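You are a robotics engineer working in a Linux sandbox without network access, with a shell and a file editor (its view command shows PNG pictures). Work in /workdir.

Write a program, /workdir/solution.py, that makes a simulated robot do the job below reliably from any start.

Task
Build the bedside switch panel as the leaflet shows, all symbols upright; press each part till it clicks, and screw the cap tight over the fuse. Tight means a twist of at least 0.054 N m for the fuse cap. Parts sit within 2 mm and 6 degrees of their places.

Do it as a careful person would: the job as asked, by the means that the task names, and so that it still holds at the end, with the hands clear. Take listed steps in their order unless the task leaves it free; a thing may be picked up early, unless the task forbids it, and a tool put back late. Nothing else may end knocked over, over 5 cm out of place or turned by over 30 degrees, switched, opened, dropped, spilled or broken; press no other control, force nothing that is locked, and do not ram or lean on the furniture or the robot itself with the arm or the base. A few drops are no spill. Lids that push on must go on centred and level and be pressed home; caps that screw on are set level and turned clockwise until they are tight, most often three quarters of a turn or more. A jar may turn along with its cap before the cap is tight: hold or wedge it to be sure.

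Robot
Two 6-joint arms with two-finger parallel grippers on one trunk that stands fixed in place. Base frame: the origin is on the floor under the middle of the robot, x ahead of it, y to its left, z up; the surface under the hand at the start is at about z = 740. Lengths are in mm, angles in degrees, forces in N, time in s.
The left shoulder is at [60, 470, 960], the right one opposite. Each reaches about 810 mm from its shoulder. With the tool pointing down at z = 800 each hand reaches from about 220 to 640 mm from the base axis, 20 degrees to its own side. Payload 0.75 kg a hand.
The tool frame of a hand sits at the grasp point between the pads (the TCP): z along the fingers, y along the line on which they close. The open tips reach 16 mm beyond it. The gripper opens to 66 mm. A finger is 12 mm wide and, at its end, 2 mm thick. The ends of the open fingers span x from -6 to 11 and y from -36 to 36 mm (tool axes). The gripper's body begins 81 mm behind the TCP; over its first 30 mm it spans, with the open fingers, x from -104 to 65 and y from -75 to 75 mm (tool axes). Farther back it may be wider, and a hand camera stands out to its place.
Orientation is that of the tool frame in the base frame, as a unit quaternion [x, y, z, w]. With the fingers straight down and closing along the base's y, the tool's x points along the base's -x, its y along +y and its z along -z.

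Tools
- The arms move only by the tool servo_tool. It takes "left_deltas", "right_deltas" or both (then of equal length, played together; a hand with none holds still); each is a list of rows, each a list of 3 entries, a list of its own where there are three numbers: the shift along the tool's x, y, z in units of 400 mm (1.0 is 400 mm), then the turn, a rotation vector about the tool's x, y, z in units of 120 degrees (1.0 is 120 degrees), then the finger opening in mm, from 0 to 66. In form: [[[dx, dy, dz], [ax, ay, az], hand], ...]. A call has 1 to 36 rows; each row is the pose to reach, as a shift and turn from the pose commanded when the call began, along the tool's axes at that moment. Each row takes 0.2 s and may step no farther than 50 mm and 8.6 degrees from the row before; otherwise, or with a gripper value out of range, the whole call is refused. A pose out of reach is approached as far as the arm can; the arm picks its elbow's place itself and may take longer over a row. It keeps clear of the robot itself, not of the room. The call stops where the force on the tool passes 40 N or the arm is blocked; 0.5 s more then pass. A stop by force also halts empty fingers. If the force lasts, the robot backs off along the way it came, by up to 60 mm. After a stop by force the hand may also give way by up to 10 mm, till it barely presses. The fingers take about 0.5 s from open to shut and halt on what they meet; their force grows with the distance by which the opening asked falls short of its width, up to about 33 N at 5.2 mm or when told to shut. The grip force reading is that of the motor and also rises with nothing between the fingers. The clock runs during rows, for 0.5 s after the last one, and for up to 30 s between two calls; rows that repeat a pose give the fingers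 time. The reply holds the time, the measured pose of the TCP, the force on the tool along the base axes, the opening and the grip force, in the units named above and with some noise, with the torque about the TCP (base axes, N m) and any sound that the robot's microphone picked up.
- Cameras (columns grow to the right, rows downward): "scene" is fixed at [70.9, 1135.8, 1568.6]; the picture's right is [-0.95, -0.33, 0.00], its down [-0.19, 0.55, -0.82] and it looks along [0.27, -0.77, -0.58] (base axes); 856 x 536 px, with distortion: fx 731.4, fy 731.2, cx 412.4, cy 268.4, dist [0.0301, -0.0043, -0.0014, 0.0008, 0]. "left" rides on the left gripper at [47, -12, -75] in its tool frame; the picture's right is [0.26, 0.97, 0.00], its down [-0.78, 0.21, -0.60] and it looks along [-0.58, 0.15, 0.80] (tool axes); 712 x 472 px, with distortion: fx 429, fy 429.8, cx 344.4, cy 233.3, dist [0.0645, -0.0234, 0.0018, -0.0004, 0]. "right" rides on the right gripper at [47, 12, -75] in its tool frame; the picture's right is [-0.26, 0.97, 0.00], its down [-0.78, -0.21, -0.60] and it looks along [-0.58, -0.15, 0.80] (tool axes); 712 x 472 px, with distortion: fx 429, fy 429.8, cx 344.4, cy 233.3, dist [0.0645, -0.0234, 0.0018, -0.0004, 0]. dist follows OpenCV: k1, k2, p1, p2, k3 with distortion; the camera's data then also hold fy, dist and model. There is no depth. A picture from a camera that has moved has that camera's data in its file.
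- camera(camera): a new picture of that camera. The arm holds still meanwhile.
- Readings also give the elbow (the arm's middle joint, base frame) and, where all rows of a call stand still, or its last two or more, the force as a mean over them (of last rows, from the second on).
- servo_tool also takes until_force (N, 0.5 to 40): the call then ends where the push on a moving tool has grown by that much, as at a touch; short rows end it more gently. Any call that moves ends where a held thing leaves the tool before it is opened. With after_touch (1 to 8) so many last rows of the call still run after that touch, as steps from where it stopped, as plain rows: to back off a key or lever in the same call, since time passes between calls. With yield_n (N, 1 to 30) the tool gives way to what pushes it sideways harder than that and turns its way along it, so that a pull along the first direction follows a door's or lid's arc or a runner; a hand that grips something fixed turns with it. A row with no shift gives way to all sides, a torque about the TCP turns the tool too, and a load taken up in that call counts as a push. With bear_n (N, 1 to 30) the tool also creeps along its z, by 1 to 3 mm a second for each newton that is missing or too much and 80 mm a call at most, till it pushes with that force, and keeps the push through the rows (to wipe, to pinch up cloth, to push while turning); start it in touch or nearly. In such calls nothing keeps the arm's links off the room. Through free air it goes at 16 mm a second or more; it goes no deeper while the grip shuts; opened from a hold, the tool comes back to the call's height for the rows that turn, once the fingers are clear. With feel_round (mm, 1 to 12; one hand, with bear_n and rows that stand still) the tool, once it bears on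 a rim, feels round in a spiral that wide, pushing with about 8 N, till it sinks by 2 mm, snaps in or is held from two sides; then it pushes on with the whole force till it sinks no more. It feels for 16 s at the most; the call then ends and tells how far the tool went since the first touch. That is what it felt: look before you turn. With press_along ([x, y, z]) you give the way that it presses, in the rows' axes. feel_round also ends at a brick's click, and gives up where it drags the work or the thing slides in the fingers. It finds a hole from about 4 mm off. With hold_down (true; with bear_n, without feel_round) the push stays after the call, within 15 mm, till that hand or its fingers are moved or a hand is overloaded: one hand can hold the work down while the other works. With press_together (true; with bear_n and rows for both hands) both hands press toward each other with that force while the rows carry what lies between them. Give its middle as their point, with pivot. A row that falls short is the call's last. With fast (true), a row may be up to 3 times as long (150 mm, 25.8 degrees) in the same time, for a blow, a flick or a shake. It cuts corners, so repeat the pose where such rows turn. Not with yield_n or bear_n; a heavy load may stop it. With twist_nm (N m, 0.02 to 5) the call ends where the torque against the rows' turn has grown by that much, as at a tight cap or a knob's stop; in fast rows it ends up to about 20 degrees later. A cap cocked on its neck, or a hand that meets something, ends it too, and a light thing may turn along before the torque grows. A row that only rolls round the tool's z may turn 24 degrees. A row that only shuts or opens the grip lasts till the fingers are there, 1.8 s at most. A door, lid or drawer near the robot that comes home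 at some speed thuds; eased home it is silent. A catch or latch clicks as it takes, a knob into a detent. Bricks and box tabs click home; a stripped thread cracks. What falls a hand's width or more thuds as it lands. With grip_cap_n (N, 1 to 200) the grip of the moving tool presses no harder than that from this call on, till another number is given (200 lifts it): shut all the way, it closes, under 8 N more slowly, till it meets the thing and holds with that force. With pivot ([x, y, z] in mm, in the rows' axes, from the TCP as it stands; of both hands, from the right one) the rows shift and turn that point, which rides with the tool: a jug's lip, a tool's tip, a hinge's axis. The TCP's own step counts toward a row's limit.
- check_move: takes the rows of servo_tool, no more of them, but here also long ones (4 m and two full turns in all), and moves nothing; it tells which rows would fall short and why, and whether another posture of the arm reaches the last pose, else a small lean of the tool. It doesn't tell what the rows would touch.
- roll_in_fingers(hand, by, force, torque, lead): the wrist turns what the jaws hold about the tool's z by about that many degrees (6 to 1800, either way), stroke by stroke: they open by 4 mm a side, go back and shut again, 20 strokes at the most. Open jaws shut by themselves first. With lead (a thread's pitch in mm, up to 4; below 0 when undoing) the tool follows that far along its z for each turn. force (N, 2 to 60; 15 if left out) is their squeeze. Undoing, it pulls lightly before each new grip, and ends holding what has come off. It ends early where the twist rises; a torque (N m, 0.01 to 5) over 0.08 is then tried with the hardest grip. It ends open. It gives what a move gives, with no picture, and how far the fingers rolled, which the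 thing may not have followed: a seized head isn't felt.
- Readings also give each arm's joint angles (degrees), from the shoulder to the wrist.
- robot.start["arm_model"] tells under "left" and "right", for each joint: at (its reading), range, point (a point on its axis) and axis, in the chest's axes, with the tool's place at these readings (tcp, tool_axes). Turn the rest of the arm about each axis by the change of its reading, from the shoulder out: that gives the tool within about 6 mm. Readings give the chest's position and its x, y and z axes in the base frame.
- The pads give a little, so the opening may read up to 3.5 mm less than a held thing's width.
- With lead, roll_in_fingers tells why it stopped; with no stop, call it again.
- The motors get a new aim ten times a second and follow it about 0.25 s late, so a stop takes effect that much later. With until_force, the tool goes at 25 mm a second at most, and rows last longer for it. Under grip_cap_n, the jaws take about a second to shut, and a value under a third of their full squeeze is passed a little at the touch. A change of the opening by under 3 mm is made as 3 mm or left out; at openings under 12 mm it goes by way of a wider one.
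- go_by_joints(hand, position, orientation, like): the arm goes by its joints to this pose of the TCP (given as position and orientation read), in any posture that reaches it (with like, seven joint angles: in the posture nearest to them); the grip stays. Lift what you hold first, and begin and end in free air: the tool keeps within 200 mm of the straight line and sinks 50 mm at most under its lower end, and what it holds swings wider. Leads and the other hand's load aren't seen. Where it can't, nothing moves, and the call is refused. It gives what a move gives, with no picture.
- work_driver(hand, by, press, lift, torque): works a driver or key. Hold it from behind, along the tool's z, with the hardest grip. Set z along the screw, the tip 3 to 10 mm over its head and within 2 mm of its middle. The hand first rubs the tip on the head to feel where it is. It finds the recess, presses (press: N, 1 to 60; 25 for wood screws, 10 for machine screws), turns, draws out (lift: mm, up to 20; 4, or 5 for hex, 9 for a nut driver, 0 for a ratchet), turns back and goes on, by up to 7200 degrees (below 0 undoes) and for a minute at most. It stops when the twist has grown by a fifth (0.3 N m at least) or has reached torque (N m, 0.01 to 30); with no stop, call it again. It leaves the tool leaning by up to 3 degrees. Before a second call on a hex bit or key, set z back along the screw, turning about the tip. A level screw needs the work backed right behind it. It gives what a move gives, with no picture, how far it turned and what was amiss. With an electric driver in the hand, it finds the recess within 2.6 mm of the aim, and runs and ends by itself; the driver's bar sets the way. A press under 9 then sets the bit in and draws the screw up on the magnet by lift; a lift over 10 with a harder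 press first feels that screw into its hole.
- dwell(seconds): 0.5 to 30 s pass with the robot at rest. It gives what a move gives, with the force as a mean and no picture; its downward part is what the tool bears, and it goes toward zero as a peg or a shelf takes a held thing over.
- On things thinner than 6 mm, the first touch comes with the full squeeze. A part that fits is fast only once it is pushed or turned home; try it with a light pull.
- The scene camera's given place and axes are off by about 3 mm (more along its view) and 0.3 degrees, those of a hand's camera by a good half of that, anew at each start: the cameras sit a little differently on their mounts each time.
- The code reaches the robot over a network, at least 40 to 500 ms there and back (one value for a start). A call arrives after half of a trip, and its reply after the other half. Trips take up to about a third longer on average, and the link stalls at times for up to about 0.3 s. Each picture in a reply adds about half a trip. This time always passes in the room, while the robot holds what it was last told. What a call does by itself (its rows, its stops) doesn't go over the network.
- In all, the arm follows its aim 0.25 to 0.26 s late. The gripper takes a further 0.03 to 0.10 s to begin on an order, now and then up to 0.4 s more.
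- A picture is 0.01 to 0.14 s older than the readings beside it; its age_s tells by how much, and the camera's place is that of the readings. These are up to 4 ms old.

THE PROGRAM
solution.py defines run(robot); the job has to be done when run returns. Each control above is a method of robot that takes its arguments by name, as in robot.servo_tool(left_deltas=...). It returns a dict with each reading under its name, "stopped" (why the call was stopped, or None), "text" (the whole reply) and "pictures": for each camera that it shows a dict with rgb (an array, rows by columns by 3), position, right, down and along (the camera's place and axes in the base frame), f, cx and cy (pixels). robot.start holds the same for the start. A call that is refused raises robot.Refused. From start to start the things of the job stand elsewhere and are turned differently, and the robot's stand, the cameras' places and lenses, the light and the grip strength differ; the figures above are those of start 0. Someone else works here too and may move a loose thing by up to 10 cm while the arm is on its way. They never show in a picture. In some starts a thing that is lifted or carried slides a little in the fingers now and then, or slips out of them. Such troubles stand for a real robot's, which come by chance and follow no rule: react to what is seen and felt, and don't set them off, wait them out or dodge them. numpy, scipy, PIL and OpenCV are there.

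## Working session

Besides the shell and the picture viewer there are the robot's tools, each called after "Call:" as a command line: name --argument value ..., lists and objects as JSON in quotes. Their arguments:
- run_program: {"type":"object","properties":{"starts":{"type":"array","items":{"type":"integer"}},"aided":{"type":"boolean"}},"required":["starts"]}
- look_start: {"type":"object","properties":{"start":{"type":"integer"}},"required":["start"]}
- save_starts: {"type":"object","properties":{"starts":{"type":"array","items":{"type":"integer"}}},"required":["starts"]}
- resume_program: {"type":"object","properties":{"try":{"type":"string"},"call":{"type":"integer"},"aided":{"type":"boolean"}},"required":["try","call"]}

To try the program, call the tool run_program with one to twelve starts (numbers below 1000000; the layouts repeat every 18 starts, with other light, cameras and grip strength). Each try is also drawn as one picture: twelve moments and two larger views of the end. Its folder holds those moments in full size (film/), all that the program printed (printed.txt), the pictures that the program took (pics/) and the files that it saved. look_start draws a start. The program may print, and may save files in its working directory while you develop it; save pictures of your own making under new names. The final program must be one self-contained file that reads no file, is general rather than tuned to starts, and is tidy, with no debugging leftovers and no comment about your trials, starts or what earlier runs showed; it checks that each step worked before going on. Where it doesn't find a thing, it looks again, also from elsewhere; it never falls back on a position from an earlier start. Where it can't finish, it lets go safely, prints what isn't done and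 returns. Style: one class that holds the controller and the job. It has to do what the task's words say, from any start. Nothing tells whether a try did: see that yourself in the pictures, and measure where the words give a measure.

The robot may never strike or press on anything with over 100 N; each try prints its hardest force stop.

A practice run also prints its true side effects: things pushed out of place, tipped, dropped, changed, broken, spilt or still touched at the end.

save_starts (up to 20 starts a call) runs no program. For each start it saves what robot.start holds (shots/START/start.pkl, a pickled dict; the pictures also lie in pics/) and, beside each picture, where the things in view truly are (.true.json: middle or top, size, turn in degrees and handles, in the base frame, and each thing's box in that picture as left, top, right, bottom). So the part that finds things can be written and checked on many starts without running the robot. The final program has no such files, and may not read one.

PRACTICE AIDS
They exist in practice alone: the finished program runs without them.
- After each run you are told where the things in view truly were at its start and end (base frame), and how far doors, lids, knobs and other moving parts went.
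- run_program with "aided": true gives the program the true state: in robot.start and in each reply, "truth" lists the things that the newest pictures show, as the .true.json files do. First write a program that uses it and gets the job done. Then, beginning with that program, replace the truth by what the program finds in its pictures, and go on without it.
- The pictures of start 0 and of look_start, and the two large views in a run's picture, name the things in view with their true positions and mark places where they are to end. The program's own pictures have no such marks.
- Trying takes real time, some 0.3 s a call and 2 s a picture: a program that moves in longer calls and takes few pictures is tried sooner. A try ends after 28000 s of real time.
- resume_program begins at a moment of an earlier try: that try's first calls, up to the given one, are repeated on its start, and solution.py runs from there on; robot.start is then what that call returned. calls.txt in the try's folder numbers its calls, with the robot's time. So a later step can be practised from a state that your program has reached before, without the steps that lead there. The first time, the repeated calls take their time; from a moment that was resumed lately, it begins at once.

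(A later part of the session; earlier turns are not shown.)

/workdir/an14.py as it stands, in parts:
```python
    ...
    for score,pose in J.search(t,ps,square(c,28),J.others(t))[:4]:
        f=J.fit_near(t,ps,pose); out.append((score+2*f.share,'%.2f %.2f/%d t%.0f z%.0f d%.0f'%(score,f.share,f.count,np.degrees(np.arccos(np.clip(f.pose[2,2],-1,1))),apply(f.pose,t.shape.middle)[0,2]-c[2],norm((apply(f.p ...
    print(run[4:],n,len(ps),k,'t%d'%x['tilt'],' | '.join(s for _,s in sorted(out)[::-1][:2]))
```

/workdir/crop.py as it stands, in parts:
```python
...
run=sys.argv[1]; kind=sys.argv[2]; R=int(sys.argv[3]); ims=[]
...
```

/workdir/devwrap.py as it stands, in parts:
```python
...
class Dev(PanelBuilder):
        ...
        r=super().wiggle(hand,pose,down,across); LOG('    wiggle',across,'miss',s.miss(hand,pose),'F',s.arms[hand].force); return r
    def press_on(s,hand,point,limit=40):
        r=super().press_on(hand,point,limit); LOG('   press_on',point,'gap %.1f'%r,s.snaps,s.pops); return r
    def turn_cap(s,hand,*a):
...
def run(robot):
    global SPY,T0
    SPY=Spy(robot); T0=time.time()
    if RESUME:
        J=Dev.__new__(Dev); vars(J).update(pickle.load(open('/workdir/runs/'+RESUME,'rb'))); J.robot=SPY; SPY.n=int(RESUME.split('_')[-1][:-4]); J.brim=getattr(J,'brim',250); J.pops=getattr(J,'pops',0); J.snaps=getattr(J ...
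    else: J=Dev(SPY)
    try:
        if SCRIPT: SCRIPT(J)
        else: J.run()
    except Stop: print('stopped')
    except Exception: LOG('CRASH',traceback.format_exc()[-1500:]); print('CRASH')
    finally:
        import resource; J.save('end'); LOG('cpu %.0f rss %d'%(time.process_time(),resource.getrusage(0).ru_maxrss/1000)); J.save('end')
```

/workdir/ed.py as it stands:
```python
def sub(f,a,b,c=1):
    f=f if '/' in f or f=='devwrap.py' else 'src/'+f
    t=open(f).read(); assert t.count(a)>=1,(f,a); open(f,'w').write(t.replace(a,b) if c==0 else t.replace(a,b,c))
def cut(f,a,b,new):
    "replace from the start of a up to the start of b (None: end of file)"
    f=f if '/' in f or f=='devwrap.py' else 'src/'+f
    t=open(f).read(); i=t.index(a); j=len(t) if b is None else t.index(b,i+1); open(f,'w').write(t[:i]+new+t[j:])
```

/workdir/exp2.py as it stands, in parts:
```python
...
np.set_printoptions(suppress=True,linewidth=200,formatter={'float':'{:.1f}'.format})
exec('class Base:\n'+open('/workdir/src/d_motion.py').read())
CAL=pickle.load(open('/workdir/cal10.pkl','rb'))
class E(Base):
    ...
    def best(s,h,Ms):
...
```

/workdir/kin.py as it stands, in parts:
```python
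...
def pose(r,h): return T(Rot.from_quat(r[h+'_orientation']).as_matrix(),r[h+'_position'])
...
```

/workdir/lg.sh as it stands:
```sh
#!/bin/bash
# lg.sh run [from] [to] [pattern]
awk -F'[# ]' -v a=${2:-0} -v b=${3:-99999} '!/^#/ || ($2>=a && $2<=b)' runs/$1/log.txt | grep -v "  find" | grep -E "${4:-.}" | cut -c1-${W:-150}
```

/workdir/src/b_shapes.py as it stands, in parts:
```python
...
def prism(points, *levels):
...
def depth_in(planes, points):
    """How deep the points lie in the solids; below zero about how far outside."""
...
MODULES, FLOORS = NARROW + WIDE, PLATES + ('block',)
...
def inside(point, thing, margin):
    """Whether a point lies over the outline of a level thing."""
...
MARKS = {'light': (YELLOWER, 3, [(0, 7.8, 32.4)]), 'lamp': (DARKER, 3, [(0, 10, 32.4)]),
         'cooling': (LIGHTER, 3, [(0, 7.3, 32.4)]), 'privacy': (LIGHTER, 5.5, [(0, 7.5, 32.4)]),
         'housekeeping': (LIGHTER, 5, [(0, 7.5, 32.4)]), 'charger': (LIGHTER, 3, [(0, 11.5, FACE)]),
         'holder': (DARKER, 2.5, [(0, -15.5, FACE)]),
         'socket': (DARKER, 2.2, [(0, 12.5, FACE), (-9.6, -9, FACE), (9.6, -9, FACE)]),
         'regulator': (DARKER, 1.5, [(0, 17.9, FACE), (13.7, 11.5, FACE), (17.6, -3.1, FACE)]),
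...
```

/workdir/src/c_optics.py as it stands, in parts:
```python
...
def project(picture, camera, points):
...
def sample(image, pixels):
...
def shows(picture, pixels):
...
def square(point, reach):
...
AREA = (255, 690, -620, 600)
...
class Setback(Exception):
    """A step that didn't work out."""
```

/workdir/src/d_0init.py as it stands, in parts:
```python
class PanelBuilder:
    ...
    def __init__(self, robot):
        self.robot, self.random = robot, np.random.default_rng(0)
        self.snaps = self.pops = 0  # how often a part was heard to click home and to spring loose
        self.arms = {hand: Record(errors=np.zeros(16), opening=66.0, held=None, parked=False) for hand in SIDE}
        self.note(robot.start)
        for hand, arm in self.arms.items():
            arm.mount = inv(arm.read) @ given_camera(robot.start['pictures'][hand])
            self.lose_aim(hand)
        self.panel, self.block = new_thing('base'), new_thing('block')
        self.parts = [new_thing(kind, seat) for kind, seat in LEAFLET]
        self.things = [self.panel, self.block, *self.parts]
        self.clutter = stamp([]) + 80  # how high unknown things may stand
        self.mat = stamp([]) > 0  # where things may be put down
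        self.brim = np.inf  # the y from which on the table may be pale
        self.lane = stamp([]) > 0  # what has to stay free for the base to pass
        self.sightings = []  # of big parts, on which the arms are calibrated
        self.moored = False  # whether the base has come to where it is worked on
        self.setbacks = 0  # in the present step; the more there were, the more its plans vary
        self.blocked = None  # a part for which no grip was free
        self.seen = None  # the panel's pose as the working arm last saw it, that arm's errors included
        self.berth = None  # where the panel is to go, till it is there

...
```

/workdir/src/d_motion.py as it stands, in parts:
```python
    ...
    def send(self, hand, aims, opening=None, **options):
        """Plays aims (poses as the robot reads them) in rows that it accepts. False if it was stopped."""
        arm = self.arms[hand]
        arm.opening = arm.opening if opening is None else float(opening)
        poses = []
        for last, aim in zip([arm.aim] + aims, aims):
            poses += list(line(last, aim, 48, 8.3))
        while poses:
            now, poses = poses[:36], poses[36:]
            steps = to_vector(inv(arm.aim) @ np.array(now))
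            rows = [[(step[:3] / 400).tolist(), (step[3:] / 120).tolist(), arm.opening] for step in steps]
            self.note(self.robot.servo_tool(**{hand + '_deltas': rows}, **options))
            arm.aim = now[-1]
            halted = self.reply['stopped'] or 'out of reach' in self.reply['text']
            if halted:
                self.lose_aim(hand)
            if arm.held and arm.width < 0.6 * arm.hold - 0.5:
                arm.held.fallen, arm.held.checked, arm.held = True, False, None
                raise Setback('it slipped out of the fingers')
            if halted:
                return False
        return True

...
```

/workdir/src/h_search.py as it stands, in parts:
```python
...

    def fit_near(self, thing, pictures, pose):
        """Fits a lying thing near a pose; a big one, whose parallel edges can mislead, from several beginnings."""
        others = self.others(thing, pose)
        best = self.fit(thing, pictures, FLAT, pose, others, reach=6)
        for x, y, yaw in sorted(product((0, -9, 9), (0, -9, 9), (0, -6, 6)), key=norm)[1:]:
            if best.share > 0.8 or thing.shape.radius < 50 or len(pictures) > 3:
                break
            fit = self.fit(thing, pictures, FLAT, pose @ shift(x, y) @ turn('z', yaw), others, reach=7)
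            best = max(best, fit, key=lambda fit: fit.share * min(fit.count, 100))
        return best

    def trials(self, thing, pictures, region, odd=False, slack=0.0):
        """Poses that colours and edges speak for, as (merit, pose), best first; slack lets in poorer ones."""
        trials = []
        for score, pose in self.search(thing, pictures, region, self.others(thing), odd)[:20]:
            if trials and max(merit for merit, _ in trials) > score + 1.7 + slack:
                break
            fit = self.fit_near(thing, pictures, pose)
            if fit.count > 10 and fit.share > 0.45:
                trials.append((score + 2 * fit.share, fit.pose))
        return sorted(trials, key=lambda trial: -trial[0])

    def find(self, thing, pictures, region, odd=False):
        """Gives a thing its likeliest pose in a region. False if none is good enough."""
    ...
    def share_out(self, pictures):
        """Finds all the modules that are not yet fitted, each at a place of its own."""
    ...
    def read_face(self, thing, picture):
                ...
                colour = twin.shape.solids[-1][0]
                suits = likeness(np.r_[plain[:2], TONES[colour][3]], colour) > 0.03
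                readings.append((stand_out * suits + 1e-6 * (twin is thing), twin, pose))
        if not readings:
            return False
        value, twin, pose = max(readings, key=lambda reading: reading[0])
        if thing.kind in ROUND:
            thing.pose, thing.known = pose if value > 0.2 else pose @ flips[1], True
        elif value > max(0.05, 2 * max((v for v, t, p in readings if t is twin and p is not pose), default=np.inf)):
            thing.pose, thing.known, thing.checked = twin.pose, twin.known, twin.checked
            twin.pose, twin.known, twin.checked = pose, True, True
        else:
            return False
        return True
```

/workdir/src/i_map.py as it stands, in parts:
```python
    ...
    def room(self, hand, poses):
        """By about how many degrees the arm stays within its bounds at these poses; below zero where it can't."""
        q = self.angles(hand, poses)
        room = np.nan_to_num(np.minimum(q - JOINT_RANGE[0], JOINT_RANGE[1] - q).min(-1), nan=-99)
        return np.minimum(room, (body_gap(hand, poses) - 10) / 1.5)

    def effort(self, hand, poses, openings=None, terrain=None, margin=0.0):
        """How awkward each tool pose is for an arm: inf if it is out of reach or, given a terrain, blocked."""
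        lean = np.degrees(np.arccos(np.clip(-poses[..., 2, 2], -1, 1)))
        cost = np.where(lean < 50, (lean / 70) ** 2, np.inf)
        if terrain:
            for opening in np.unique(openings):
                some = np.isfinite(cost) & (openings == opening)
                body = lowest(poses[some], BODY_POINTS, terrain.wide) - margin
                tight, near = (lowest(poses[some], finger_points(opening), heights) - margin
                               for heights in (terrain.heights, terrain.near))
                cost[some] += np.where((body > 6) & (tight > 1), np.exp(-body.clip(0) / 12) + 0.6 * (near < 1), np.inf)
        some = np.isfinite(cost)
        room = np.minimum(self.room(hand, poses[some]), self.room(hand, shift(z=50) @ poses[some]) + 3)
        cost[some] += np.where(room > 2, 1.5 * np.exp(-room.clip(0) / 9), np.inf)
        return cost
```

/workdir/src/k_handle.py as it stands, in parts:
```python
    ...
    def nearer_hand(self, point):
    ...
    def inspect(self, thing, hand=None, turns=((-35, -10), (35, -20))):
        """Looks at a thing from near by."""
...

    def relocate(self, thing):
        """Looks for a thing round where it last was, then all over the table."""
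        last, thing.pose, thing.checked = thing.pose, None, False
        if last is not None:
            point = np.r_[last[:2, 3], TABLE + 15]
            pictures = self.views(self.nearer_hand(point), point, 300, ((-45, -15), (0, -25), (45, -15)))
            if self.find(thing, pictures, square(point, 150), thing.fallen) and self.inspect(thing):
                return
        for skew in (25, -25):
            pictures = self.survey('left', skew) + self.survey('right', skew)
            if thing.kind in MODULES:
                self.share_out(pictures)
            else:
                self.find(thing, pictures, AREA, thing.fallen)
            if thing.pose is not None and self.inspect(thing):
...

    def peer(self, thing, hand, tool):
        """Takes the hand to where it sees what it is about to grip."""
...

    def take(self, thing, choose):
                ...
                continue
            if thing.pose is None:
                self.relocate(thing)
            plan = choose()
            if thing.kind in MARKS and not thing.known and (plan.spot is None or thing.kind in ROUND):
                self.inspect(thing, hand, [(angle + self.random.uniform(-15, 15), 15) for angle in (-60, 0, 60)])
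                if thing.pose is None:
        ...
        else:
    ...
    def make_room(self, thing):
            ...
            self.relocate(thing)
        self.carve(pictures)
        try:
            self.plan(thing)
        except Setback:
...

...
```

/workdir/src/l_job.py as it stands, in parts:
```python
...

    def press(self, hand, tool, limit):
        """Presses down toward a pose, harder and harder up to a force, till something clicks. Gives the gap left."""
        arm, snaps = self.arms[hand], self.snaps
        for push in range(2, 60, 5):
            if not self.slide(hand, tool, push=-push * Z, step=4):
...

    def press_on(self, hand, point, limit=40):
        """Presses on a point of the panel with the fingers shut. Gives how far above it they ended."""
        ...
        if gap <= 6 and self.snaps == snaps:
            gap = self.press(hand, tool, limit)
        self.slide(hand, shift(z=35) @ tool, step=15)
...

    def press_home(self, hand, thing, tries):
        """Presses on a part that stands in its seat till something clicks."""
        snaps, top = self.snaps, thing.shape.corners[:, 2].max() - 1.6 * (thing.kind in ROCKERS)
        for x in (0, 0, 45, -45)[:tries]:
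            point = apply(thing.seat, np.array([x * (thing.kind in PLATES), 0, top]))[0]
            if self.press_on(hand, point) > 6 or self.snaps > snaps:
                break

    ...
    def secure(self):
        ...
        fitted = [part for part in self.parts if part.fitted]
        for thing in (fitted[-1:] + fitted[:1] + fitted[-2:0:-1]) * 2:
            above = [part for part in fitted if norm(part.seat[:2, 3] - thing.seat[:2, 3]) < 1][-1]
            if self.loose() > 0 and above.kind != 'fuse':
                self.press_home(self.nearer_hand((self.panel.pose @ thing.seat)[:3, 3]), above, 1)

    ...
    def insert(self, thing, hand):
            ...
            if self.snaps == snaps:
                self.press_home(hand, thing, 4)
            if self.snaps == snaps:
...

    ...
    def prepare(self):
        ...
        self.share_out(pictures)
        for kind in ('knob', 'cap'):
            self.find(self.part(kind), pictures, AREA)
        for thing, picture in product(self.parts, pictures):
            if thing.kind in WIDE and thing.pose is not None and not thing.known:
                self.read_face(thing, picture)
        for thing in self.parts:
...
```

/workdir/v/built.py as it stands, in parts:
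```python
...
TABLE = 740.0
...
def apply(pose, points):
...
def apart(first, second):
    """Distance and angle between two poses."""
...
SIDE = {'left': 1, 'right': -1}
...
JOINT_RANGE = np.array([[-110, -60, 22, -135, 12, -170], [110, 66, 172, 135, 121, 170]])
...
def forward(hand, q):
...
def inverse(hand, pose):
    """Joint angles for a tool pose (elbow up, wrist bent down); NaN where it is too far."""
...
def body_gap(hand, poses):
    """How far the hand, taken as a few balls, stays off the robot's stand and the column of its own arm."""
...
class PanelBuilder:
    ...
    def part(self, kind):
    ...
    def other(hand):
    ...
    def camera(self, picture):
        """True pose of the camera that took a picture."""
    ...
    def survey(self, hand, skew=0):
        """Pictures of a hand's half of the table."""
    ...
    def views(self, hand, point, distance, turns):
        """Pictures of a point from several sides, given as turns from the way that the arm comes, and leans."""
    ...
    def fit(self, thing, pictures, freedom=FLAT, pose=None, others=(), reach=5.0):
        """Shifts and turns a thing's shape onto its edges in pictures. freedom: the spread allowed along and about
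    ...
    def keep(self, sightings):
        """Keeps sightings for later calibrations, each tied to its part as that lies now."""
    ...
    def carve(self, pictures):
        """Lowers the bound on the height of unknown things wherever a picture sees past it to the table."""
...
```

```bash
cd /workdir; cat > p1.py <<'E'
from ed import *
sub('h_search.py',"""    def fit_near(self""",'''    def ribs(self, pose, pictures):
        """From -1 to 1: how the knob's look speaks for a pose. Its side is striped along its axis; its ends are plain."""
        lying, votes = abs(pose[2, 2]) < 0.5, []
        angles = np.arctan2(pose[2, 1], pose[2, 0]) + np.linspace(-1, 1, 25) * (0.6 if lying else np.pi)
        rings = [(11, 4), (11, 7), (11, 10)] if lying else [(radius, 15 * (pose[2, 2] > 0)) for radius in (6, 7, 8)]
        points = np.array([prism(radius * np.c_[np.cos(angles), np.sin(angles)], z) for radius, z in rings])
        for picture in pictures:
            pixels = project(picture, self.camera(picture), apply(pose, points))
            if shows(picture, pixels.reshape(-1, 2)).all():
                light = np.log(sample(picture.rgb, pixels).mean(-1) + 6)
                stripes, rest = np.diff(light.mean(0)).std(), np.diff(light - light.mean(0)).std()
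                votes.append(np.clip((stripes - 2 * rest) / 0.04, -1, 1) if lying else -min(stripes / 0.2, 1))
        return np.mean(votes) if votes else 0.0

    def fit_near(self''')
sub('h_search.py',"""key=lambda fit: fit.share * min(fit.count, 100))
""","""key=lambda fit: fit.share * min(fit.count, 100))
        if thing.kind == 'knob':
            best.share += 0.2 * self.ribs(best.pose, pictures)
""")
sub('./an14.py',"'%.2f %.2f/%d t","'%.1f '%J.ribs(f.pose,ps)+'%.2f %.2f/%d t")
E
python3 p1.py; python3 an14.py 046_start6  > v/o1.txt & python3 an14.py 045_start10 045_start3 046_start4 046_start7 045_start0 045_start8 > v/o2.txt; wait; cat v/o1.txt v/o2.txt
```

```text
start6 575 1 knob t83 1.0 0.87 0.68/93 t90 z1 d6 | -0.5 0.85 0.23/93 t90 z11 d5
start6 627 2 knob t83 1.0 0.81 0.62/186 t90 z1 d5 | 1.0 0.76 0.63/186 t90 z11 d3
start6 711 2 knob t83 1.0 0.80 0.68/186 t90 z1 d5 | 0.1 0.76 0.37/186 t90 z11 d4
start6 755 1 knob t83 1.0 0.83 0.74/93 t90 z1 d6 | -0.8 0.82 0.17/93 t90 z11 d4
start6 807 2 knob t83 1.0 0.79 0.66/186 t90 z1 d5 | -0.1 0.74 0.37/186 t90 z11 d4
start6 891 2 knob t83 1.0 0.79 0.63/186 t90 z1 d5 | 0.8 0.75 0.52/186 t90 z11 d5
start6 975 2 knob t83 1.0 0.80 0.67/186 t90 z1 d5 | 1.0 0.76 0.55/186 t90 z11 d4
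start6 987 2 knob t83 1.0 0.79 0.71/186 t90 z1 d5 | 0.5 0.75 0.50/186 t90 z11 d5
start6 1071 2 knob t83 1.0 0.80 0.69/186 t90 z1 d5 | 0.1 0.77 0.40/185 t90 z11 d4
start6 1083 2 knob t83 1.0 0.80 0.67/186 t90 z1 d5 | 1.0 0.75 0.56/186 t90 z11 d4
start6 1095 2 knob t83 1.0 0.80 0.68/186 t90 z1 d5 | 0.6 0.75 0.48/186 t90 z11 d4
start6 1107 2 knob t83 1.0 0.79 0.63/186 t90 z1 d5 | -0.4 0.75 0.28/186 t90 z11 d4
start6 1191 2 knob t83 1.0 0.81 0.70/186 t90 z1 d5 | 1.0 0.78 0.60/186 t90 z11 d3
start6 1275 2 knob t83 1.0 0.82 0.67/186 t90 z1 d5 | 0.4 0.78 0.43/185 t90 z11 d4
start10 801 1 knob t83 1.0 0.79 0.84/76 t90 z1 d4 | -1.0 0.78 0.31/60 t0 z-3 d3
start10 827 1 knob t83 1.0 0.82 0.77/72 t90 z1 d4 | -1.0 0.80 0.26/56 t0 z-4 d3
start10 856 1 knob t89 1.0 0.78 0.71/94 t90 z-0 d6 | -1.0 0.77 0.21/60 t0 z-5 d7
start10 877 3 knob t180 -0.1 0.92 0.70/269 t0 z0 d5 | -1.0 0.87 0.20/279 t90 z5 d4
start10 889 3 knob t180 -0.1 0.92 0.73/269 t0 z0 d5 | -1.0 0.88 0.19/279 t90 z5 d4
start10 901 3 knob t180 -0.1 0.92 0.67/269 t0 z0 d5 | -1.0 0.88 0.16/279 t90 z5 d4
start3 541 3 knob t33 -0.1 0.79 0.70/272 t35 z1 d7 | -0.3 0.82 0.35/258 t0 z-4 d10
start3 543 1 knob t33 -0.1 0.78 0.37/92 t35 z1 d8 | -0.1 0.77 0.32/90 t0 z5 d13
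start3 760 1 knob t0 -0.0 0.83 0.58/92 t0 z0 d6 | -0.1 0.83 0.40/92 t90 z5 d9
start7 604 1 knob t0 -0.0 0.93 0.59/92 t0 z1 d16 | -0.0 0.93 0.36/65 t0 z-9 d23
start7 891 1 knob t0 -0.1 0.88 0.49/91 t0 z0 d15 | -0.2 0.85 0.27/86 t90 z5 d15
start0 743 1 knob t0 -0.1 0.94 0.55/90 t0 z1 d4 | -0.0 0.90 0.36/93 t90 z5 d6
start8 567 1 knob t0 -0.0 0.97 0.65/91 t0 z1 d9 | -0.0 0.96 0.46/74 t0 z-9 d14
start8 771 1 knob t0 -0.1 0.97 0.56/90 t0 z0 d8 | -0.1 0.93 0.35/92 t90 z5 d6
```

```bash
cd /workdir; cat > p1.py <<'E'
from ed import *
sub('h_search.py',"votes.append(np.clip((stripes - 2 * rest) / 0.04, -1, 1) if lying else -min(stripes / 0.2, 1))","votes.append(np.clip((stripes - 2 * rest) / 0.04 if lying else 0.6 - stripes / 0.12, -1, 1))")
sub('h_search.py',"""                borne = not (lift or 0.5 < rest[2, 2] < 0.9) \\
                    or any(other.kind in FLOORS and inside(place[:3, 3], other, 8) for other in others)
""","""                under = np.array([[*place[:2, 3], TABLE + 7]])
                gap = min((-depth_in(o.shape.planes, apply(inv(o.pose), under))[0] for o in others if o.kind in FLOORS),
                          default=np.inf)
                borne = gap < (4 if lift else 14 if 0.5 < rest[2, 2] < 0.9 else np.inf) or not lift and gap == np.inf and not 0.5 < rest[2, 2] < 0.9
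""")
sub('h_search.py',"""                          default=np.inf)
                borne = gap < (4 if lift else 14 if 0.5 < rest[2, 2] < 0.9 else np.inf) or not lift and gap == np.inf and not 0.5 < rest[2, 2] < 0.9
""","""                          default=99)
                borne = gap < (4 if lift else 14 if 0.5 < rest[2, 2] < 0.9 else np.inf)
""")
sub('h_search.py',"if fit.count > 10 and fit.share > 0.45:","if fit.count > 10 and fit.share > 0.45 - slack / 8:")
cut('k_handle.py',"    def relocate(self","    def peer",'''    def track_down(self, thing, pictures, region):
        """Looks from near by at the places that pictures suggest for a thing. False if it is at none of them."""
        if thing.kind == 'fuse' and not thing.fallen:
            return self.find(thing, pictures, region) and self.inspect(thing)
        tried = []
        for _, pose in self.trials(thing, pictures, region, thing.fallen, 0.5):
            if len(tried) < 4 and all(apart(pose, other)[0] > 25 for other in tried):
                tried.append(pose)
                thing.pose, thing.known, thing.checked = pose, False, False
                if self.inspect(thing) and thing.pose is not None:
                    return True
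        thing.pose = None
        return False

    def relocate(self, thing):
        """Looks for a thing round where it last was, then all over the table."""
        last, thing.pose, thing.checked = thing.pose, None, False
        if last is not None:
            point = np.r_[last[:2, 3], TABLE + 15]
            pictures = self.views(self.nearer_hand(point), point, 300, ((-45, -15), (0, -25), (45, -15)))
            if self.track_down(thing, pictures, square(point, 150)):
                return
        for skew in (25, -25):
            pictures = self.survey('left', skew) + self.survey('right', skew)
            if thing.kind in MODULES:
                self.share_out(pictures)
            if thing.pose is not None and self.inspect(thing) and thing.pose is not None \\
                    or self.track_down(thing, pictures, AREA):
                return
        thing.pose = None
        raise Setback('it is nowhere to be seen')

''')
sub('l_job.py',"""        for kind in ('knob', 'cap'):
            self.find(self.part(kind), pictures, AREA)
""","")
sub('l_job.py',"""        self.carve(pictures)
        self.keep(good)
""","""        for kind in ('knob', 'cap'):
            self.track_down(self.part(kind), pictures, AREA)
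        self.carve(pictures)
        self.keep(good)
""")
E
python3 p1.py; W=230 ./lg.sh 046_start14 105 131; grep -h "out of reach" runs/04*/log.txt | cut -c1-220 | sed 's/#[0-9]* *//' | sort | uniq -c | sort -rn | head
```

```text
#109   observe light True 0.58/311 [409.6 -214.7 9.5] y6.3 t86.0  moved 2.0 0.7 | true lamp d=[2.4 2.4 -0.3] y6 t86 z739.0
#109   plan light right lean 40 q [53.0 28.0 132.0 -110.0 27.0 -36.0] -> [325.0 -230.0 0.0] y120.0 t0.0 0.5s
#111   observe light True 0.62/142 [530.5 179.2 9.5] y-67.8 t86.0  moved 412.0 74.1 | true socket d=[84.9 1.3 -5.3] y-153 t0 z740.0
#111 !! SETBACK <run_path>.Setback: there is no way to take it
#118   observe light True 0.64/507 [394.4 -356.7 9.5] y140.0 t86.0  moved 552.9 152.2 | true light d=[0.6 2.2 -0.3] y140 t86 z739.0
#118   plan light right lean 45 q [1.0 47.0 91.0 24.0 80.0 -157.0] -> [400.0 -380.0 0.0] y-60.0 t0.0 0.7s
#118   drag right [-34.1 -72.0 53.2] -> [392.9 -48.2 0.0] y-99.3 t0.0
#118 ==== take lamp real 322 sim 219
#118   plan lamp right lean 40 q [54.0 28.0 132.0 -109.0 27.0 -36.0] -> [325.0 -230.0 0.0] y120.0 t0.0 0.5s
#121   observe lamp True 0.59/133 [408.6 -212.5 9.5] y6.4 t86.0 known moved 0.5 0.3 | true lamp d=[1.4 4.6 -0.3] y6 t86 z739.0
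#121   plan lamp right lean 40 q [53.0 28.0 132.0 -110.0 27.0 -36.0] -> [325.0 -230.0 0.0] y120.0 t0.0 0.4s
#122     right hand out of reach, approached as far as the arm can: row 3 (row 3: the arm would meet the robot's body; short by 19.0 mm and 0.0 degrees)
#123     right hand out of reach, approached as far as the arm can: row 2 (row 2: the arm would meet the robot's body; short by 6.0 mm and 0.0 degrees)
#125 !! SETBACK <run_path>.Setback: the fingers missed it
#125   drag right [-34.1 -72.0 53.2] -> [392.9 -48.2 0.0] y-99.3 t0.0
#125 ==== take lamp real 334 sim 237
#125   plan lamp right lean 40 q [53.0 28.0 132.0 -110.0 27.0 -36.0] -> [325.0 -230.0 0.0] y120.0 t0.0 0.6s
#127   observe lamp True 0.59/137 [409.0 -212.7 9.5] y6.0 t86.0 known moved 0.5 0.4 | true lamp d=[1.8 4.5 -0.3] y6 t86 z739.0
#127   plan lamp right lean 40 q [54.0 28.0 132.0 -109.0 27.0 -36.0] -> [325.0 -230.0 0.0] y120.0 t0.0 0.4s
#128     right hand out of reach, approached as far as the arm can: row 3 (row 3: the arm would meet the robot's body; short by 18.0 mm and 0.0 degrees)
#129     right hand out of reach, approached as far as the arm can: row 2 (row 2: the arm would meet the robot's body; short by 6.0 mm and 0.0 degrees)
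#131 !! SETBACK <run_path>.Setback: the fingers missed it
#131   drag right [-34.1 -72.0 53.2] -> [392.9 -48.2 0.0] y-99.3 t0.0
#131 ==== take lamp real 341 sim 244
#131   plan lamp right lean 40 q [54.0 28.0 132.0 -109.0 27.0 -36.0] -> [325.0 -230.0 0.0] y120.0 t0.0 0.5s
      6 left hand out of reach, approached as far as the arm can: row 1 (row 1: the arm would meet the robot
      2 right hand out of reach, approached as far as the arm can: row 3 (row 3: the arm would meet the robot's body; short by 19.0 mm and 0.0 degrees)
      2 right hand out of reach, approached as far as the arm can: row 3 (row 3: the arm would meet the robot's body; short by 18.0 mm and 0.0 degrees)
      2 right hand out of reach, approached as far as the arm can: row 2 (row 2: the arm would meet the robot's body; short by 6.0 mm and 0.0 degrees)
      2 right hand out of reach, approached as far as the arm can: row 1 (row 1: the arm would meet the robot's body; short by 5.0 mm and 1.0 degrees)
      1 right hand out of reach, approached as far as the arm can: row 3 (row 3: the arm would meet the robot's body; short by 20.0 mm and 0.0 degrees)
      1 right hand out of reach, approached as far as the arm can: row 3 (row 3: the arm would meet the robot's body; short by 17.0 mm and 0.0 degrees)
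      1 right hand out of reach, approached as far as the arm can: row 26 (row 26: the arm would meet the ro
      1 right hand out of reach, approached as far as the arm can: row 2 (row 2: the arm would meet the robot's body; short by 5.0 mm and 0.0 degrees)
      1 right hand out of reach, approached as far as the arm can: row 1 (row 1: the arm would meet the robot's body; short by 7.0 mm and 1.0 degrees)
```

```bash
cd /workdir; cat > p1.py <<'E'
from ed import *
sub('d_motion.py',"""            halted = self.reply['stopped'] or 'out of reach' in self.reply['text']
""","""            short = re.findall(r'out of reach.*?row (\\d+)', self.reply['text'])
            arm.barred += [inverse(hand, now[int(row) - 1]) for row in short]
            halted = self.reply['stopped'] or short
""")
sub('d_0init.py',"held=None, parked=False) for hand in SIDE}","held=None, parked=False, barred=[])\n                     for hand in SIDE}")
cut('i_map.py',"        room = np.nan_to_num(np.minimum(q -","    def effort",'''        room = np.minimum(q - JOINT_RANGE[0], JOINT_RANGE[1] - q).min(-1)
        for barred in self.arms[hand].barred:
            room = np.minimum(room, np.nan_to_num(abs(q - barred).max(-1), nan=99) - 7)
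        return np.nan_to_num(np.minimum(room, (body_gap(hand, forward(hand, q)) - 14) / 1.5), nan=-99)

''')
sub('devwrap.py',"J.pops=getattr","[vars(a).setdefault('barred',[]) for a in J.arms.values()]; J.pops=getattr")
E
python3 p1.py; W=200 ./lg.sh 046_start4 628 662; W=170 ./lg.sh 046_start7 523 556
```

```text
#628 ==== cap real 1185 sim 1169
#628 !! SETBACK <run_path>.Setback: there is no way to take it
#634   observe cap True 0.73/237 [322.0 -365.9 8.8] y90.6 t90.0  moved 0.8 0.8 | true cap d=[-2.9 1.6 0.8] y178 t88 z735.0
#634   plan cap right lean 49 q [-14.0 32.0 137.0 64.0 51.0 -163.0] -> [430.0 -290.0 0.0] y-80.0 t0.0 5.7s
#634 ==== take cap real 1208 sim 1184
#634   plan cap right lean 49 q [-14.0 32.0 137.0 64.0 51.0 -163.0] -> [430.0 -290.0 0.0] y-80.0 t0.0 5.6s
#636   observe cap True 0.69/59 [321.3 -368.9 8.8] y90.4 t90.0  moved 3.0 0.2 | true cap d=[-3.6 -1.4 0.8] y178 t88 z735.0
#636   plan cap right lean 0 q [20.0 16.0 138.0 -2.0 24.0 112.0] -> [461.6 -295.6 8.8] y80.0 t90.0 5.6s
#642   observe cap True 0.55/237 [321.9 -366.1 8.8] y90.1 t90.0  moved 2.8 0.3 | true cap d=[-3.0 1.4 0.8] y178 t88 z735.0
#642   plan cap right lean 49 q [-14.0 32.0 137.0 65.0 51.0 -163.0] -> [430.0 -290.0 0.0] y-80.0 t0.0 5.1s
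#644   observe cap True 0.72/59 [321.3 -368.3 8.8] y90.1 t90.0  moved 2.3 0.1 | true cap d=[-3.6 -0.8 0.8] y178 t88 z735.0
#644   plan cap right lean 0 q [20.0 16.0 138.0 -2.0 24.0 112.0] -> [461.6 -295.6 8.8] y80.0 t90.0 6.0s
#650   observe cap True 0.51/235 [322.1 -365.9 8.8] y88.8 t90.0 known moved 2.6 1.4 | true cap d=[-3.1 1.6 0.8] y178 t88 z735.0
#650   plan cap right lean 49 q [-15.0 31.0 138.0 66.0 50.0 -164.0] -> [430.0 -290.0 0.0] y-80.0 t0.0 5.5s
#652   observe cap True 0.81/57 [321.3 -368.6 8.8] y89.8 t90.0 known moved 2.8 1.1 | true cap d=[-3.7 -1.1 0.8] y178 t88 z735.0
#652   plan cap right lean 0 q [20.0 16.0 138.0 -2.0 24.0 112.0] -> [461.6 -295.6 8.8] y80.0 t90.0 5.8s
#654   observe cap True 0.69/78 [321.9 -365.7 8.8] y89.8 t90.0 known moved 2.9 0.0 | true cap d=[-3.1 1.8 0.8] y178 t88 z735.0
#654   plan cap right lean 49 q [-14.0 32.0 137.0 65.0 50.0 -164.0] -> [430.0 -290.0 0.0] y-80.0 t0.0 5.5s
#656   observe cap True 0.74/59 [321.6 -368.5 8.8] y89.5 t90.0 known moved 2.8 0.3 | true cap d=[-3.5 -1.0 0.8] y178 t88 z735.0
#656   plan cap right lean 0 q [20.0 16.0 138.0 -2.0 24.0 113.0] -> [461.6 -295.6 8.8] y80.0 t90.0 6.1s
#658   observe cap True 0.67/78 [321.7 -365.6 8.8] y89.9 t90.0 known moved 2.9 0.4 | true cap d=[-3.3 1.9 0.8] y178 t88 z735.0
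#658   plan cap right lean 49 q [-14.0 32.0 137.0 65.0 50.0 -163.0] -> [430.0 -290.0 0.0] y-80.0 t0.0 6.1s
#658 !! SETBACK <run_path>.Setback: it could not be made out
#658 ==== take cap real 1325 sim 1292
#658   plan cap right lean 49 q [-14.0 32.0 137.0 65.0 50.0 -163.0] -> [430.0 -290.0 0.0] y-80.0 t0.0 6.0s
#660   observe cap True 0.77/62 [321.3 -368.8 8.8] y89.4 t90.0 known moved 3.2 0.5 | true cap d=[-3.8 -1.3 0.8] y178 t88 z735.0
#660   plan cap right lean 0 q [20.0 16.0 138.0 -2.0 24.0 113.0] -> [461.6 -295.6 8.8] y80.0 t90.0 5.7s
#662   observe cap True 0.58/78 [322.0 -365.6 8.8] y89.7 t90.0 known moved 3.3 0.3 | true cap d=[-3.0 1.9 0.8] y178 t88 z735.0
#662   plan cap right lean 49 q [-14.0 32.0 137.0 65.0 50.0 -164.0] -> [430.0 -290.0 0.0] y-80.0 t0.0 6.0s
#523   observe housekeeping True 0.77/129 [442.9 -306.2 -0.0] y159.7 t0.0 known moved 2.6 0.3 | true housekeeping d=[15.9 0.8 -0.7] y160 t0 z740.0
#523   plan housekeeping right lean 0 q [24.0 29.0 105.0 -1.0 48.0 -135.0] -> None 0.0s
#527 ==== insert housekeeping real 926 sim 837
#530   hold housekeeping w 43.7 0.71/140 [0.8 -0.2 -0.6 0.1 -2.8 0.4] | true housekeeping d=[14.8 0.8 0.6] y-84 t3 z818.0
#530   aim 0.70/139 panel moved [-2.5 1.2 0.8 0.0 -0.0 0.7]
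#531     slide push 0.0 miss [0.3 1.2 0.0] F [-5.0 -7.9 0.1] w 43.7
#532     slide push 0.0 miss [-0.6 -0.2 0.2] F [1.9 1.7 -2.5] w 43.7
#533     slide push 0.0 miss [0.7 -0.7 0.4] F [-2.6 -3.9 -1.4] w 43.7
#534     slide push 0.0 miss [0.2 0.1 0.1] F [-0.2 1.1 2.4] w 43.7
#535     slide push 0.0 miss [0.8 0.9 0.1] F [0.3 1.5 2.5] w 43.7
#536     slide push 0.0 miss [0.2 0.6 0.6] F [-0.1 0.9 1.8] w 43.7
#537     slide push 2.0 miss [0.4 0.7 1.7] F [-0.6 -1.1 10.6] w 43.7
#538     slide push 9.0 miss [0.6 0.6 1.7] F [-5.2 -7.6 14.1] w 43.7
#539     slide push 16.0 miss [0.8 0.5 1.6] F [0.2 0.7 27.3] w 43.7
#546     slide push 2.0 miss [-1.8 -1.2 1.4] F [-1.4 -1.4 6.3] w 0.0
#547     slide push 2.0 miss [-1.7 -1.0 1.3] F [-5.1 -7.0 5.4] w 0.0
#548     slide push 9.0 miss [-1.6 -1.1 1.3] F [-4.6 -6.7 13.5] w 0.0
#549     slide push 16.0 miss [-1.4 -1.2 1.2] F [-0.6 -1.6 24.3] w 0.0
#550     slide push 23.0 miss [-1.3 -1.2 1.1] F [-5.1 -7.1 30.7] w 0.0
#551    STOPPED stopped in row 1 (right hand): the force on the tool passed its limit at 43 N (the readings are from after the stop); the commanded pose is now the me
#551     heard: snap
#551     slide push 30.0 miss [-0.8 -1.0 0.2] F [0.4 0.3 0.2] w 0.0
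#553    press_on [33.8 -35.0 69.7] gap 0.2 True
#553 ==== holder real 962 sim 870
#553   plan holder left lean 0 q [40.0 35.0 98.0 1.0 50.0 1.0] -> [418.1 172.3 9.5] y-80.0 t86.0 1.4s
#556   observe holder True 0.77/124 [416.3 167.6 9.5] y-41.1 t86.0 known moved 1.6 0.2 | true holder d=[13.8 -1.6 -0.3] y-41 t86 z739.0
#556   plan holder left lean 0 q [40.0 36.0 98.0 1.0 50.0 1.0] -> [418.1 172.3 9.5] y-80.0 t86.0 1.3s
```

```bash
cd /workdir; cat > p1.py <<'E'
from ed import *
sub('k_handle.py',"""            if thing.pose is None:
                self.relocate(thing)
            plan = choose()
            if thing.kind in MARKS""","""            if thing.pose is None:
                self.relocate(thing)
            if any(np.greater(apart(tool, thing.pose @ plan.grip), (5, 4))):
                plan = choose()
            if thing.kind in MARKS""")
sub('l_job.py',"def press(self, hand, tool, limit):","def press(self, hand, tool, limit, rise=5):")
sub('l_job.py',"range(2, 60, 5)","range(2, 60, rise)")
sub('l_job.py',"def press_on(self, hand, point, limit=40):","def press_on(self, hand, point, limit=40, rise=5):")
sub('l_job.py',"gap = self.press(hand, tool, limit)","gap = self.press(hand, tool, limit, rise)")
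sub('l_job.py',"for x in (0, 0, 45, -45)[:tries]:","for x, rise in ((0, 5), (0, 13), (45, 13), (-45, 13), (0, 22))[:tries]:")
sub('l_job.py',"if self.press_on(hand, point) > 6 or","if self.press_on(hand, point, 40, rise) > 6 or")
sub('l_job.py',"self.press_home(hand, thing, 4)","self.press_home(hand, thing, 5)")
sub('l_job.py',"above, 1)","above, 2)")
sub('l_job.py',"(fitted[-1:] + fitted[:1] + fitted[-2:0:-1]) * 2","fitted[-1:] + fitted[:1] + fitted[-2:0:-1]")
sub('devwrap.py',"def press_on(s,hand,point,limit=40):\n        r=super().press_on(hand,point,limit)","def press_on(s,hand,point,*a):\n        r=super().press_on(hand,point,*a)")
E
python3 p1.py; for r in 045_start0 045_start3 045_start8 045_start10 046_start4 046_start7; do grep -E "fuse" runs/$r/log.txt | grep -E "plan|hold|observe" | tail -3 | cut -c1-150; done;  W=130 ./lg.sh 046_start7 649 707 | grep -v "slide" | head -30
```

```text
#577   observe fuse True 0.97/29 [435.7 -209.3 4.0] y-90.1 t0.0  moved 0.3 95.6 | true fuse d=[-4.3 -1.3 0.5] y-90 t0 z744.0
#577   plan fuse right lean 12 q [30.0 34.0 98.0 15.0 42.0 -78.0] -> None 0.1s
#584   hold fuse w 3.7 0.66/33 [-0.1 0.6 0.2 -1.0 0.6 0.7] | true fuse d=[-4.7 -1.2 0.4] y-80 t0 z826.0
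#583   observe fuse True 0.86/83 [432.1 -333.2 4.0] y-75.3 t0.0  moved 0.8 121.1 | true fuse d=[4.1 -6.2 0.5] y-75 t0 z744.0
#583   plan fuse right lean 12 q [14.0 30.0 107.0 17.0 48.0 -118.0] -> None 0.0s
#590   hold fuse w 3.8 0.69/27 [0.9 0.4 0.3 -1.4 0.2 0.3] | true fuse d=[6.2 -4.5 1.5] y-89 t0 z822.0
#607   observe fuse True 0.86/27 [416.2 -189.5 4.0] y85.1 t0.0  moved 1.2 128.0 | true fuse d=[6.2 4.5 0.5] y-95 t0 z744.0
#607   plan fuse right lean 12 q [33.0 34.0 99.0 14.0 46.0 -85.0] -> None 0.0s
#613   hold fuse w 3.8 0.81/34 [-0.3 1.2 0.6 0.5 -0.1 0.6] | true fuse d=[5.9 4.1 -0.2] y-97 t1 z828.0
#619   observe fuse True 0.97/42 [353.8 -131.1 4.0] y95.1 t0.0  moved 5.6 75.7 | true fuse d=[1.8 2.9 0.5] y-86 t0 z744.0
#619   plan fuse right lean 12 q [43.0 35.0 98.0 15.0 49.0 -84.0] -> None 0.0s
#626   hold fuse w 3.7 0.74/33 [2.1 -0.1 0.3 -0.4 -1.5 -0.0] | true fuse d=[-0.1 3.2 -0.3] y-112 t0 z828.0
#614   observe fuse True 0.97/29 [357.8 -323.2 4.0] y-90.4 t0.0  moved 1.4 80.2 | true fuse d=[-2.2 1.8 0.5] y-91 t0 z744.0
#614   plan fuse right lean 12 q [26.0 26.0 115.0 -0.0 49.0 7.0] -> None 0.1s
#620   hold fuse w 3.7 0.67/31 [-1.9 -1.4 -0.4 -3.7 2.3 -0.7] | true fuse d=[-3.7 1.6 -1.0] y-159 t1 z827.0
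#683   hold fuse w 3.8 0.84/42 [-0.5 0.2 0.1 -0.1 1.3 -0.0] | true fuse d=[12.8 0.2 -2.1] y-23 t17 z828.0
#691   hold fuse w 3.8 0.79/37 [0.2 -0.4 0.4 -1.4 2.1 -0.0] | true fuse d=[14.4 0.6 -1.8] y-25 t24 z832.0
#700   hold fuse w 3.8 0.81/38 [-0.5 -0.3 -0.6 -2.1 -2.8 -0.5] | true fuse d=[14.8 0.9 -4.7] y-32 t41 z831.0
#649 ==== insert fuse real 1108 sim 1022
#651   hold fuse w 3.6 0.27/45 [-3.8 -1.2 0.7 -2.4 3.1 0.1] | true fuse d=[12.2 1.1 0.7] y-33 t0 z828.0
#651   aim 0.74/256 panel moved [-0.8 0.9 1.3 0.0 0.0 0.1]
#656     wiggle 4 miss [1.8 0.6 4.0] F [1.5 1.2 17.7]
#657     wiggle 4 miss [2.0 1.0 3.9] F [-1.6 -3.3 14.2]
#659   hold fuse w 3.8 0.60/35 [0.0 -0.1 -0.4 -0.6 -1.4 0.1] | true fuse d=[12.0 0.1 -1.4] y-28 t6 z831.0
#659   aim 0.75/312 panel moved [-0.1 -0.2 2.0 -0.1 0.0 -0.0]
#664     wiggle 4 miss [4.4 1.4 8.6] F [0.6 -0.7 20.5]
#665     wiggle 4 miss [4.2 1.3 8.5] F [2.0 0.4 21.5]
#667   hold fuse w 3.8 0.83/38 [-1.0 0.2 -0.1 -0.6 -0.1 -0.1] | true fuse d=[12.8 0.5 -1.8] y-27 t14 z828.0
#667   aim 0.74/213 panel moved [0.2 -0.6 0.8 -0.0 -0.1 0.3]
#673     wiggle 4 miss [2.4 1.6 3.7] F [-1.1 -1.8 13.1]
#674     wiggle 4 miss [2.4 1.7 3.6] F [-0.8 -1.2 14.1]
#676   hold fuse w 3.8 0.77/41 [-0.2 -0.2 -0.2 0.0 -0.5 0.3] | true fuse d=[12.3 1.1 -1.5] y-23 t17 z828.0
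#676   aim 0.74/248 panel moved [0.0 0.1 0.9 -0.0 0.0 -0.2]
#680     wiggle 4 miss [0.6 0.3 3.1] F [-2.7 -3.7 17.1]
#681     wiggle 4 miss [0.5 0.4 3.1] F [-3.3 -7.2 16.7]
#683   hold fuse w 3.8 0.84/42 [-0.5 0.2 0.1 -0.1 1.3 -0.0] | true fuse d=[12.8 0.2 -2.1] y-23 t17 z828.0
#683   aim 0.75/247 panel moved [0.2 -0.1 1.3 -0.0 -0.0 0.0]
#688     wiggle 4 miss [2.6 1.9 3.0] F [-2.1 -3.6 10.6]
#689     wiggle 4 miss [2.5 1.9 3.0] F [3.3 2.7 7.6]
#691   hold fuse w 3.8 0.79/37 [0.2 -0.4 0.4 -1.4 2.1 -0.0] | true fuse d=[14.4 0.6 -1.8] y-25 t24 z832.0
#691   aim 0.73/213 panel moved [-0.4 -0.1 0.9 0.0 0.1 0.1]
#697     wiggle 4 miss [4.0 2.5 5.1] F [0.0 -2.2 13.3]
#698     wiggle 4 miss [3.7 2.3 5.2] F [4.4 2.9 15.3]
#700   hold fuse w 3.8 0.81/38 [-0.5 -0.3 -0.6 -2.1 -2.8 -0.5] | true fuse d=[14.8 0.9 -4.7] y-32 t41 z831.0
#700   aim 0.78/306 panel moved [0.1 -0.1 1.2 -0.1 0.1 -0.1]
#707 ==== cap real 1231 sim 1122
#707   plan cap right lean 0 q [26.0 58.0 53.0 -1.0 73.0 145.0] -> [419.8 -328.2 8.8] y-60.0 t90.0 5.3s
```

```bash
cd /workdir; python3 crop.py 046_start7 fuse 70 651 659r 667r 700r; cp v/m.png v/m1.png; python3 - <<'E'
import subprocess,cv2,numpy as np
ims=[]
for r,n in (('045_start0','584r'),('045_start3','590'),('045_start8','613r'),('046_start4','620r')):
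    subprocess.run(['python3','crop.py',r,'fuse','70',n]); ims.append(cv2.imread('v/m.png'))
cv2.imwrite('v/m.png',np.vstack([cv2.imread('v/m1.png'),np.hstack(ims)]))
E
```

```text
(no output)
```

View /workdir/v/m.png

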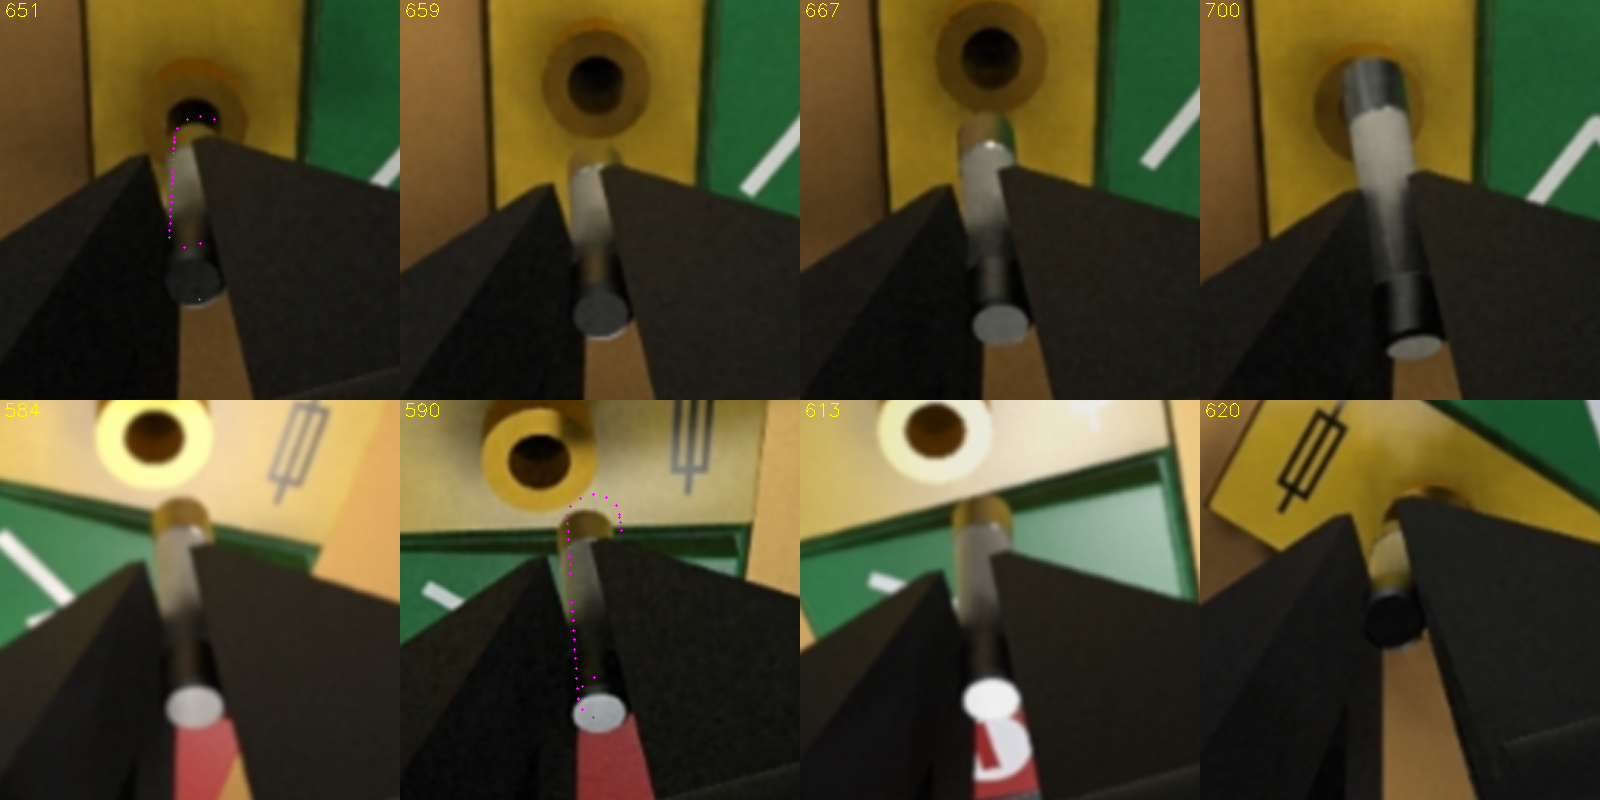

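```bash
cd /workdir; for a in "045_start0 584 592" "045_start3 590 597" "045_start8 613 620" "045_start10 626 633" "046_start4 620 628" "046_start7 651 657"; do echo $a; W=100 ./lg.sh $a | grep -E "slide|wiggle"; done
```

```text
045_start0 584 592
#585     slide push 0.0 miss [1.4 -1.1 0.8] F [-4.8 -5.4 1.4] w 3.7
#586     slide push 0.0 miss [1.7 0.5 0.5] F [0.8 0.7 1.2] w 3.7
#587     slide push 0.0 miss [0.1 -0.3 -0.1] F [0.8 2.8 -0.8] w 3.7
#588     slide push 0.0 miss [0.0 -0.7 4.1] F [-3.7 -4.8 8.2] w 3.7
#589     wiggle 4 miss [-0.2 -0.5 -6.8] F [-1.8 -1.2 1.7]
#590     slide push 0.0 miss [0.2 0.1 -0.6] F [5.7 9.7 -3.2] w 3.8
045_start3 590 597
#591     slide push 0.0 miss [1.2 -1.5 -0.1] F [-5.7 -6.7 -0.3] w 3.8
#592     slide push 0.0 miss [-0.5 -0.3 -0.1] F [-2.6 -3.5 0.9] w 3.8
#593     slide push 0.0 miss [0.7 0.3 3.1] F [1.4 2.3 2.9] w 3.8
#594     wiggle 4 miss [-0.6 -0.8 -5.5] F [-0.8 -1.2 1.3]
#595     slide push 0.0 miss [-0.4 -0.6 -1.0] F [6.1 7.0 -2.0] w 3.8
045_start8 613 620
#614     slide push 0.0 miss [1.2 0.1 0.6] F [0.9 0.7 3.0] w 3.8
#615     slide push 0.0 miss [0.2 -0.7 -1.0] F [5.3 7.0 -1.7] w 3.8
#616     slide push 0.0 miss [-0.5 -0.8 -1.7] F [2.8 4.8 -5.1] w 3.8
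#617     slide push 0.0 miss [0.6 -0.6 0.5] F [-1.5 -1.8 2.8] w 3.8
#618     slide push 0.0 miss [0.7 -0.8 0.3] F [0.7 -0.7 1.9] w 3.8
045_start10 626 633
#627     slide push 0.0 miss [0.7 2.8 4.3] F [2.0 2.5 2.2] w 3.7
#628     slide push 0.0 miss [-0.6 2.7 0.8] F [-0.4 0.1 2.5] w 3.7
#629     slide push 0.0 miss [-0.0 -0.0 -0.6] F [7.5 12.6 -2.8] w 3.7
#630     slide push 0.0 miss [0.7 1.2 0.4] F [1.1 0.7 2.8] w 3.7
#631     slide push 0.0 miss [0.7 1.6 0.9] F [1.9 4.3 3.3] w 3.7
046_start4 620 628
#621     slide push 0.0 miss [1.3 0.5 1.6] F [5.8 7.3 -2.4] w 3.7
#622     slide push 0.0 miss [0.4 -0.4 -1.1] F [5.7 7.5 -2.9] w 3.7
#623     slide push 0.0 miss [-0.2 -0.9 -0.8] F [1.4 2.6 -4.4] w 3.7
#624     slide push 0.0 miss [0.8 0.2 3.1] F [0.3 -0.4 6.7] w 3.7
#625     wiggle 4 miss [-0.0 -0.6 -4.3] F [-3.1 -1.9 3.6]
#626     slide push 0.0 miss [0.9 -0.0 0.8] F [0.1 0.2 3.9] w 3.7
046_start7 651 657
#652     slide push 0.0 miss [0.8 -0.2 0.0] F [-6.0 -5.5 0.4] w 3.6
#653     slide push 0.0 miss [0.1 0.1 -1.0] F [6.5 6.8 -2.0] w 3.6
#654     slide push 0.0 miss [0.4 0.1 0.2] F [4.3 5.1 -3.4] w 3.6
#655     slide push 0.0 miss [0.3 -0.4 3.9] F [0.6 1.8 13.9] w 3.6
#656     wiggle 4 miss [1.8 0.6 4.0] F [1.5 1.2 17.7]
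#657     wiggle 4 miss [2.0 1.0 3.9] F [-1.6 -3.3 14.2]
```

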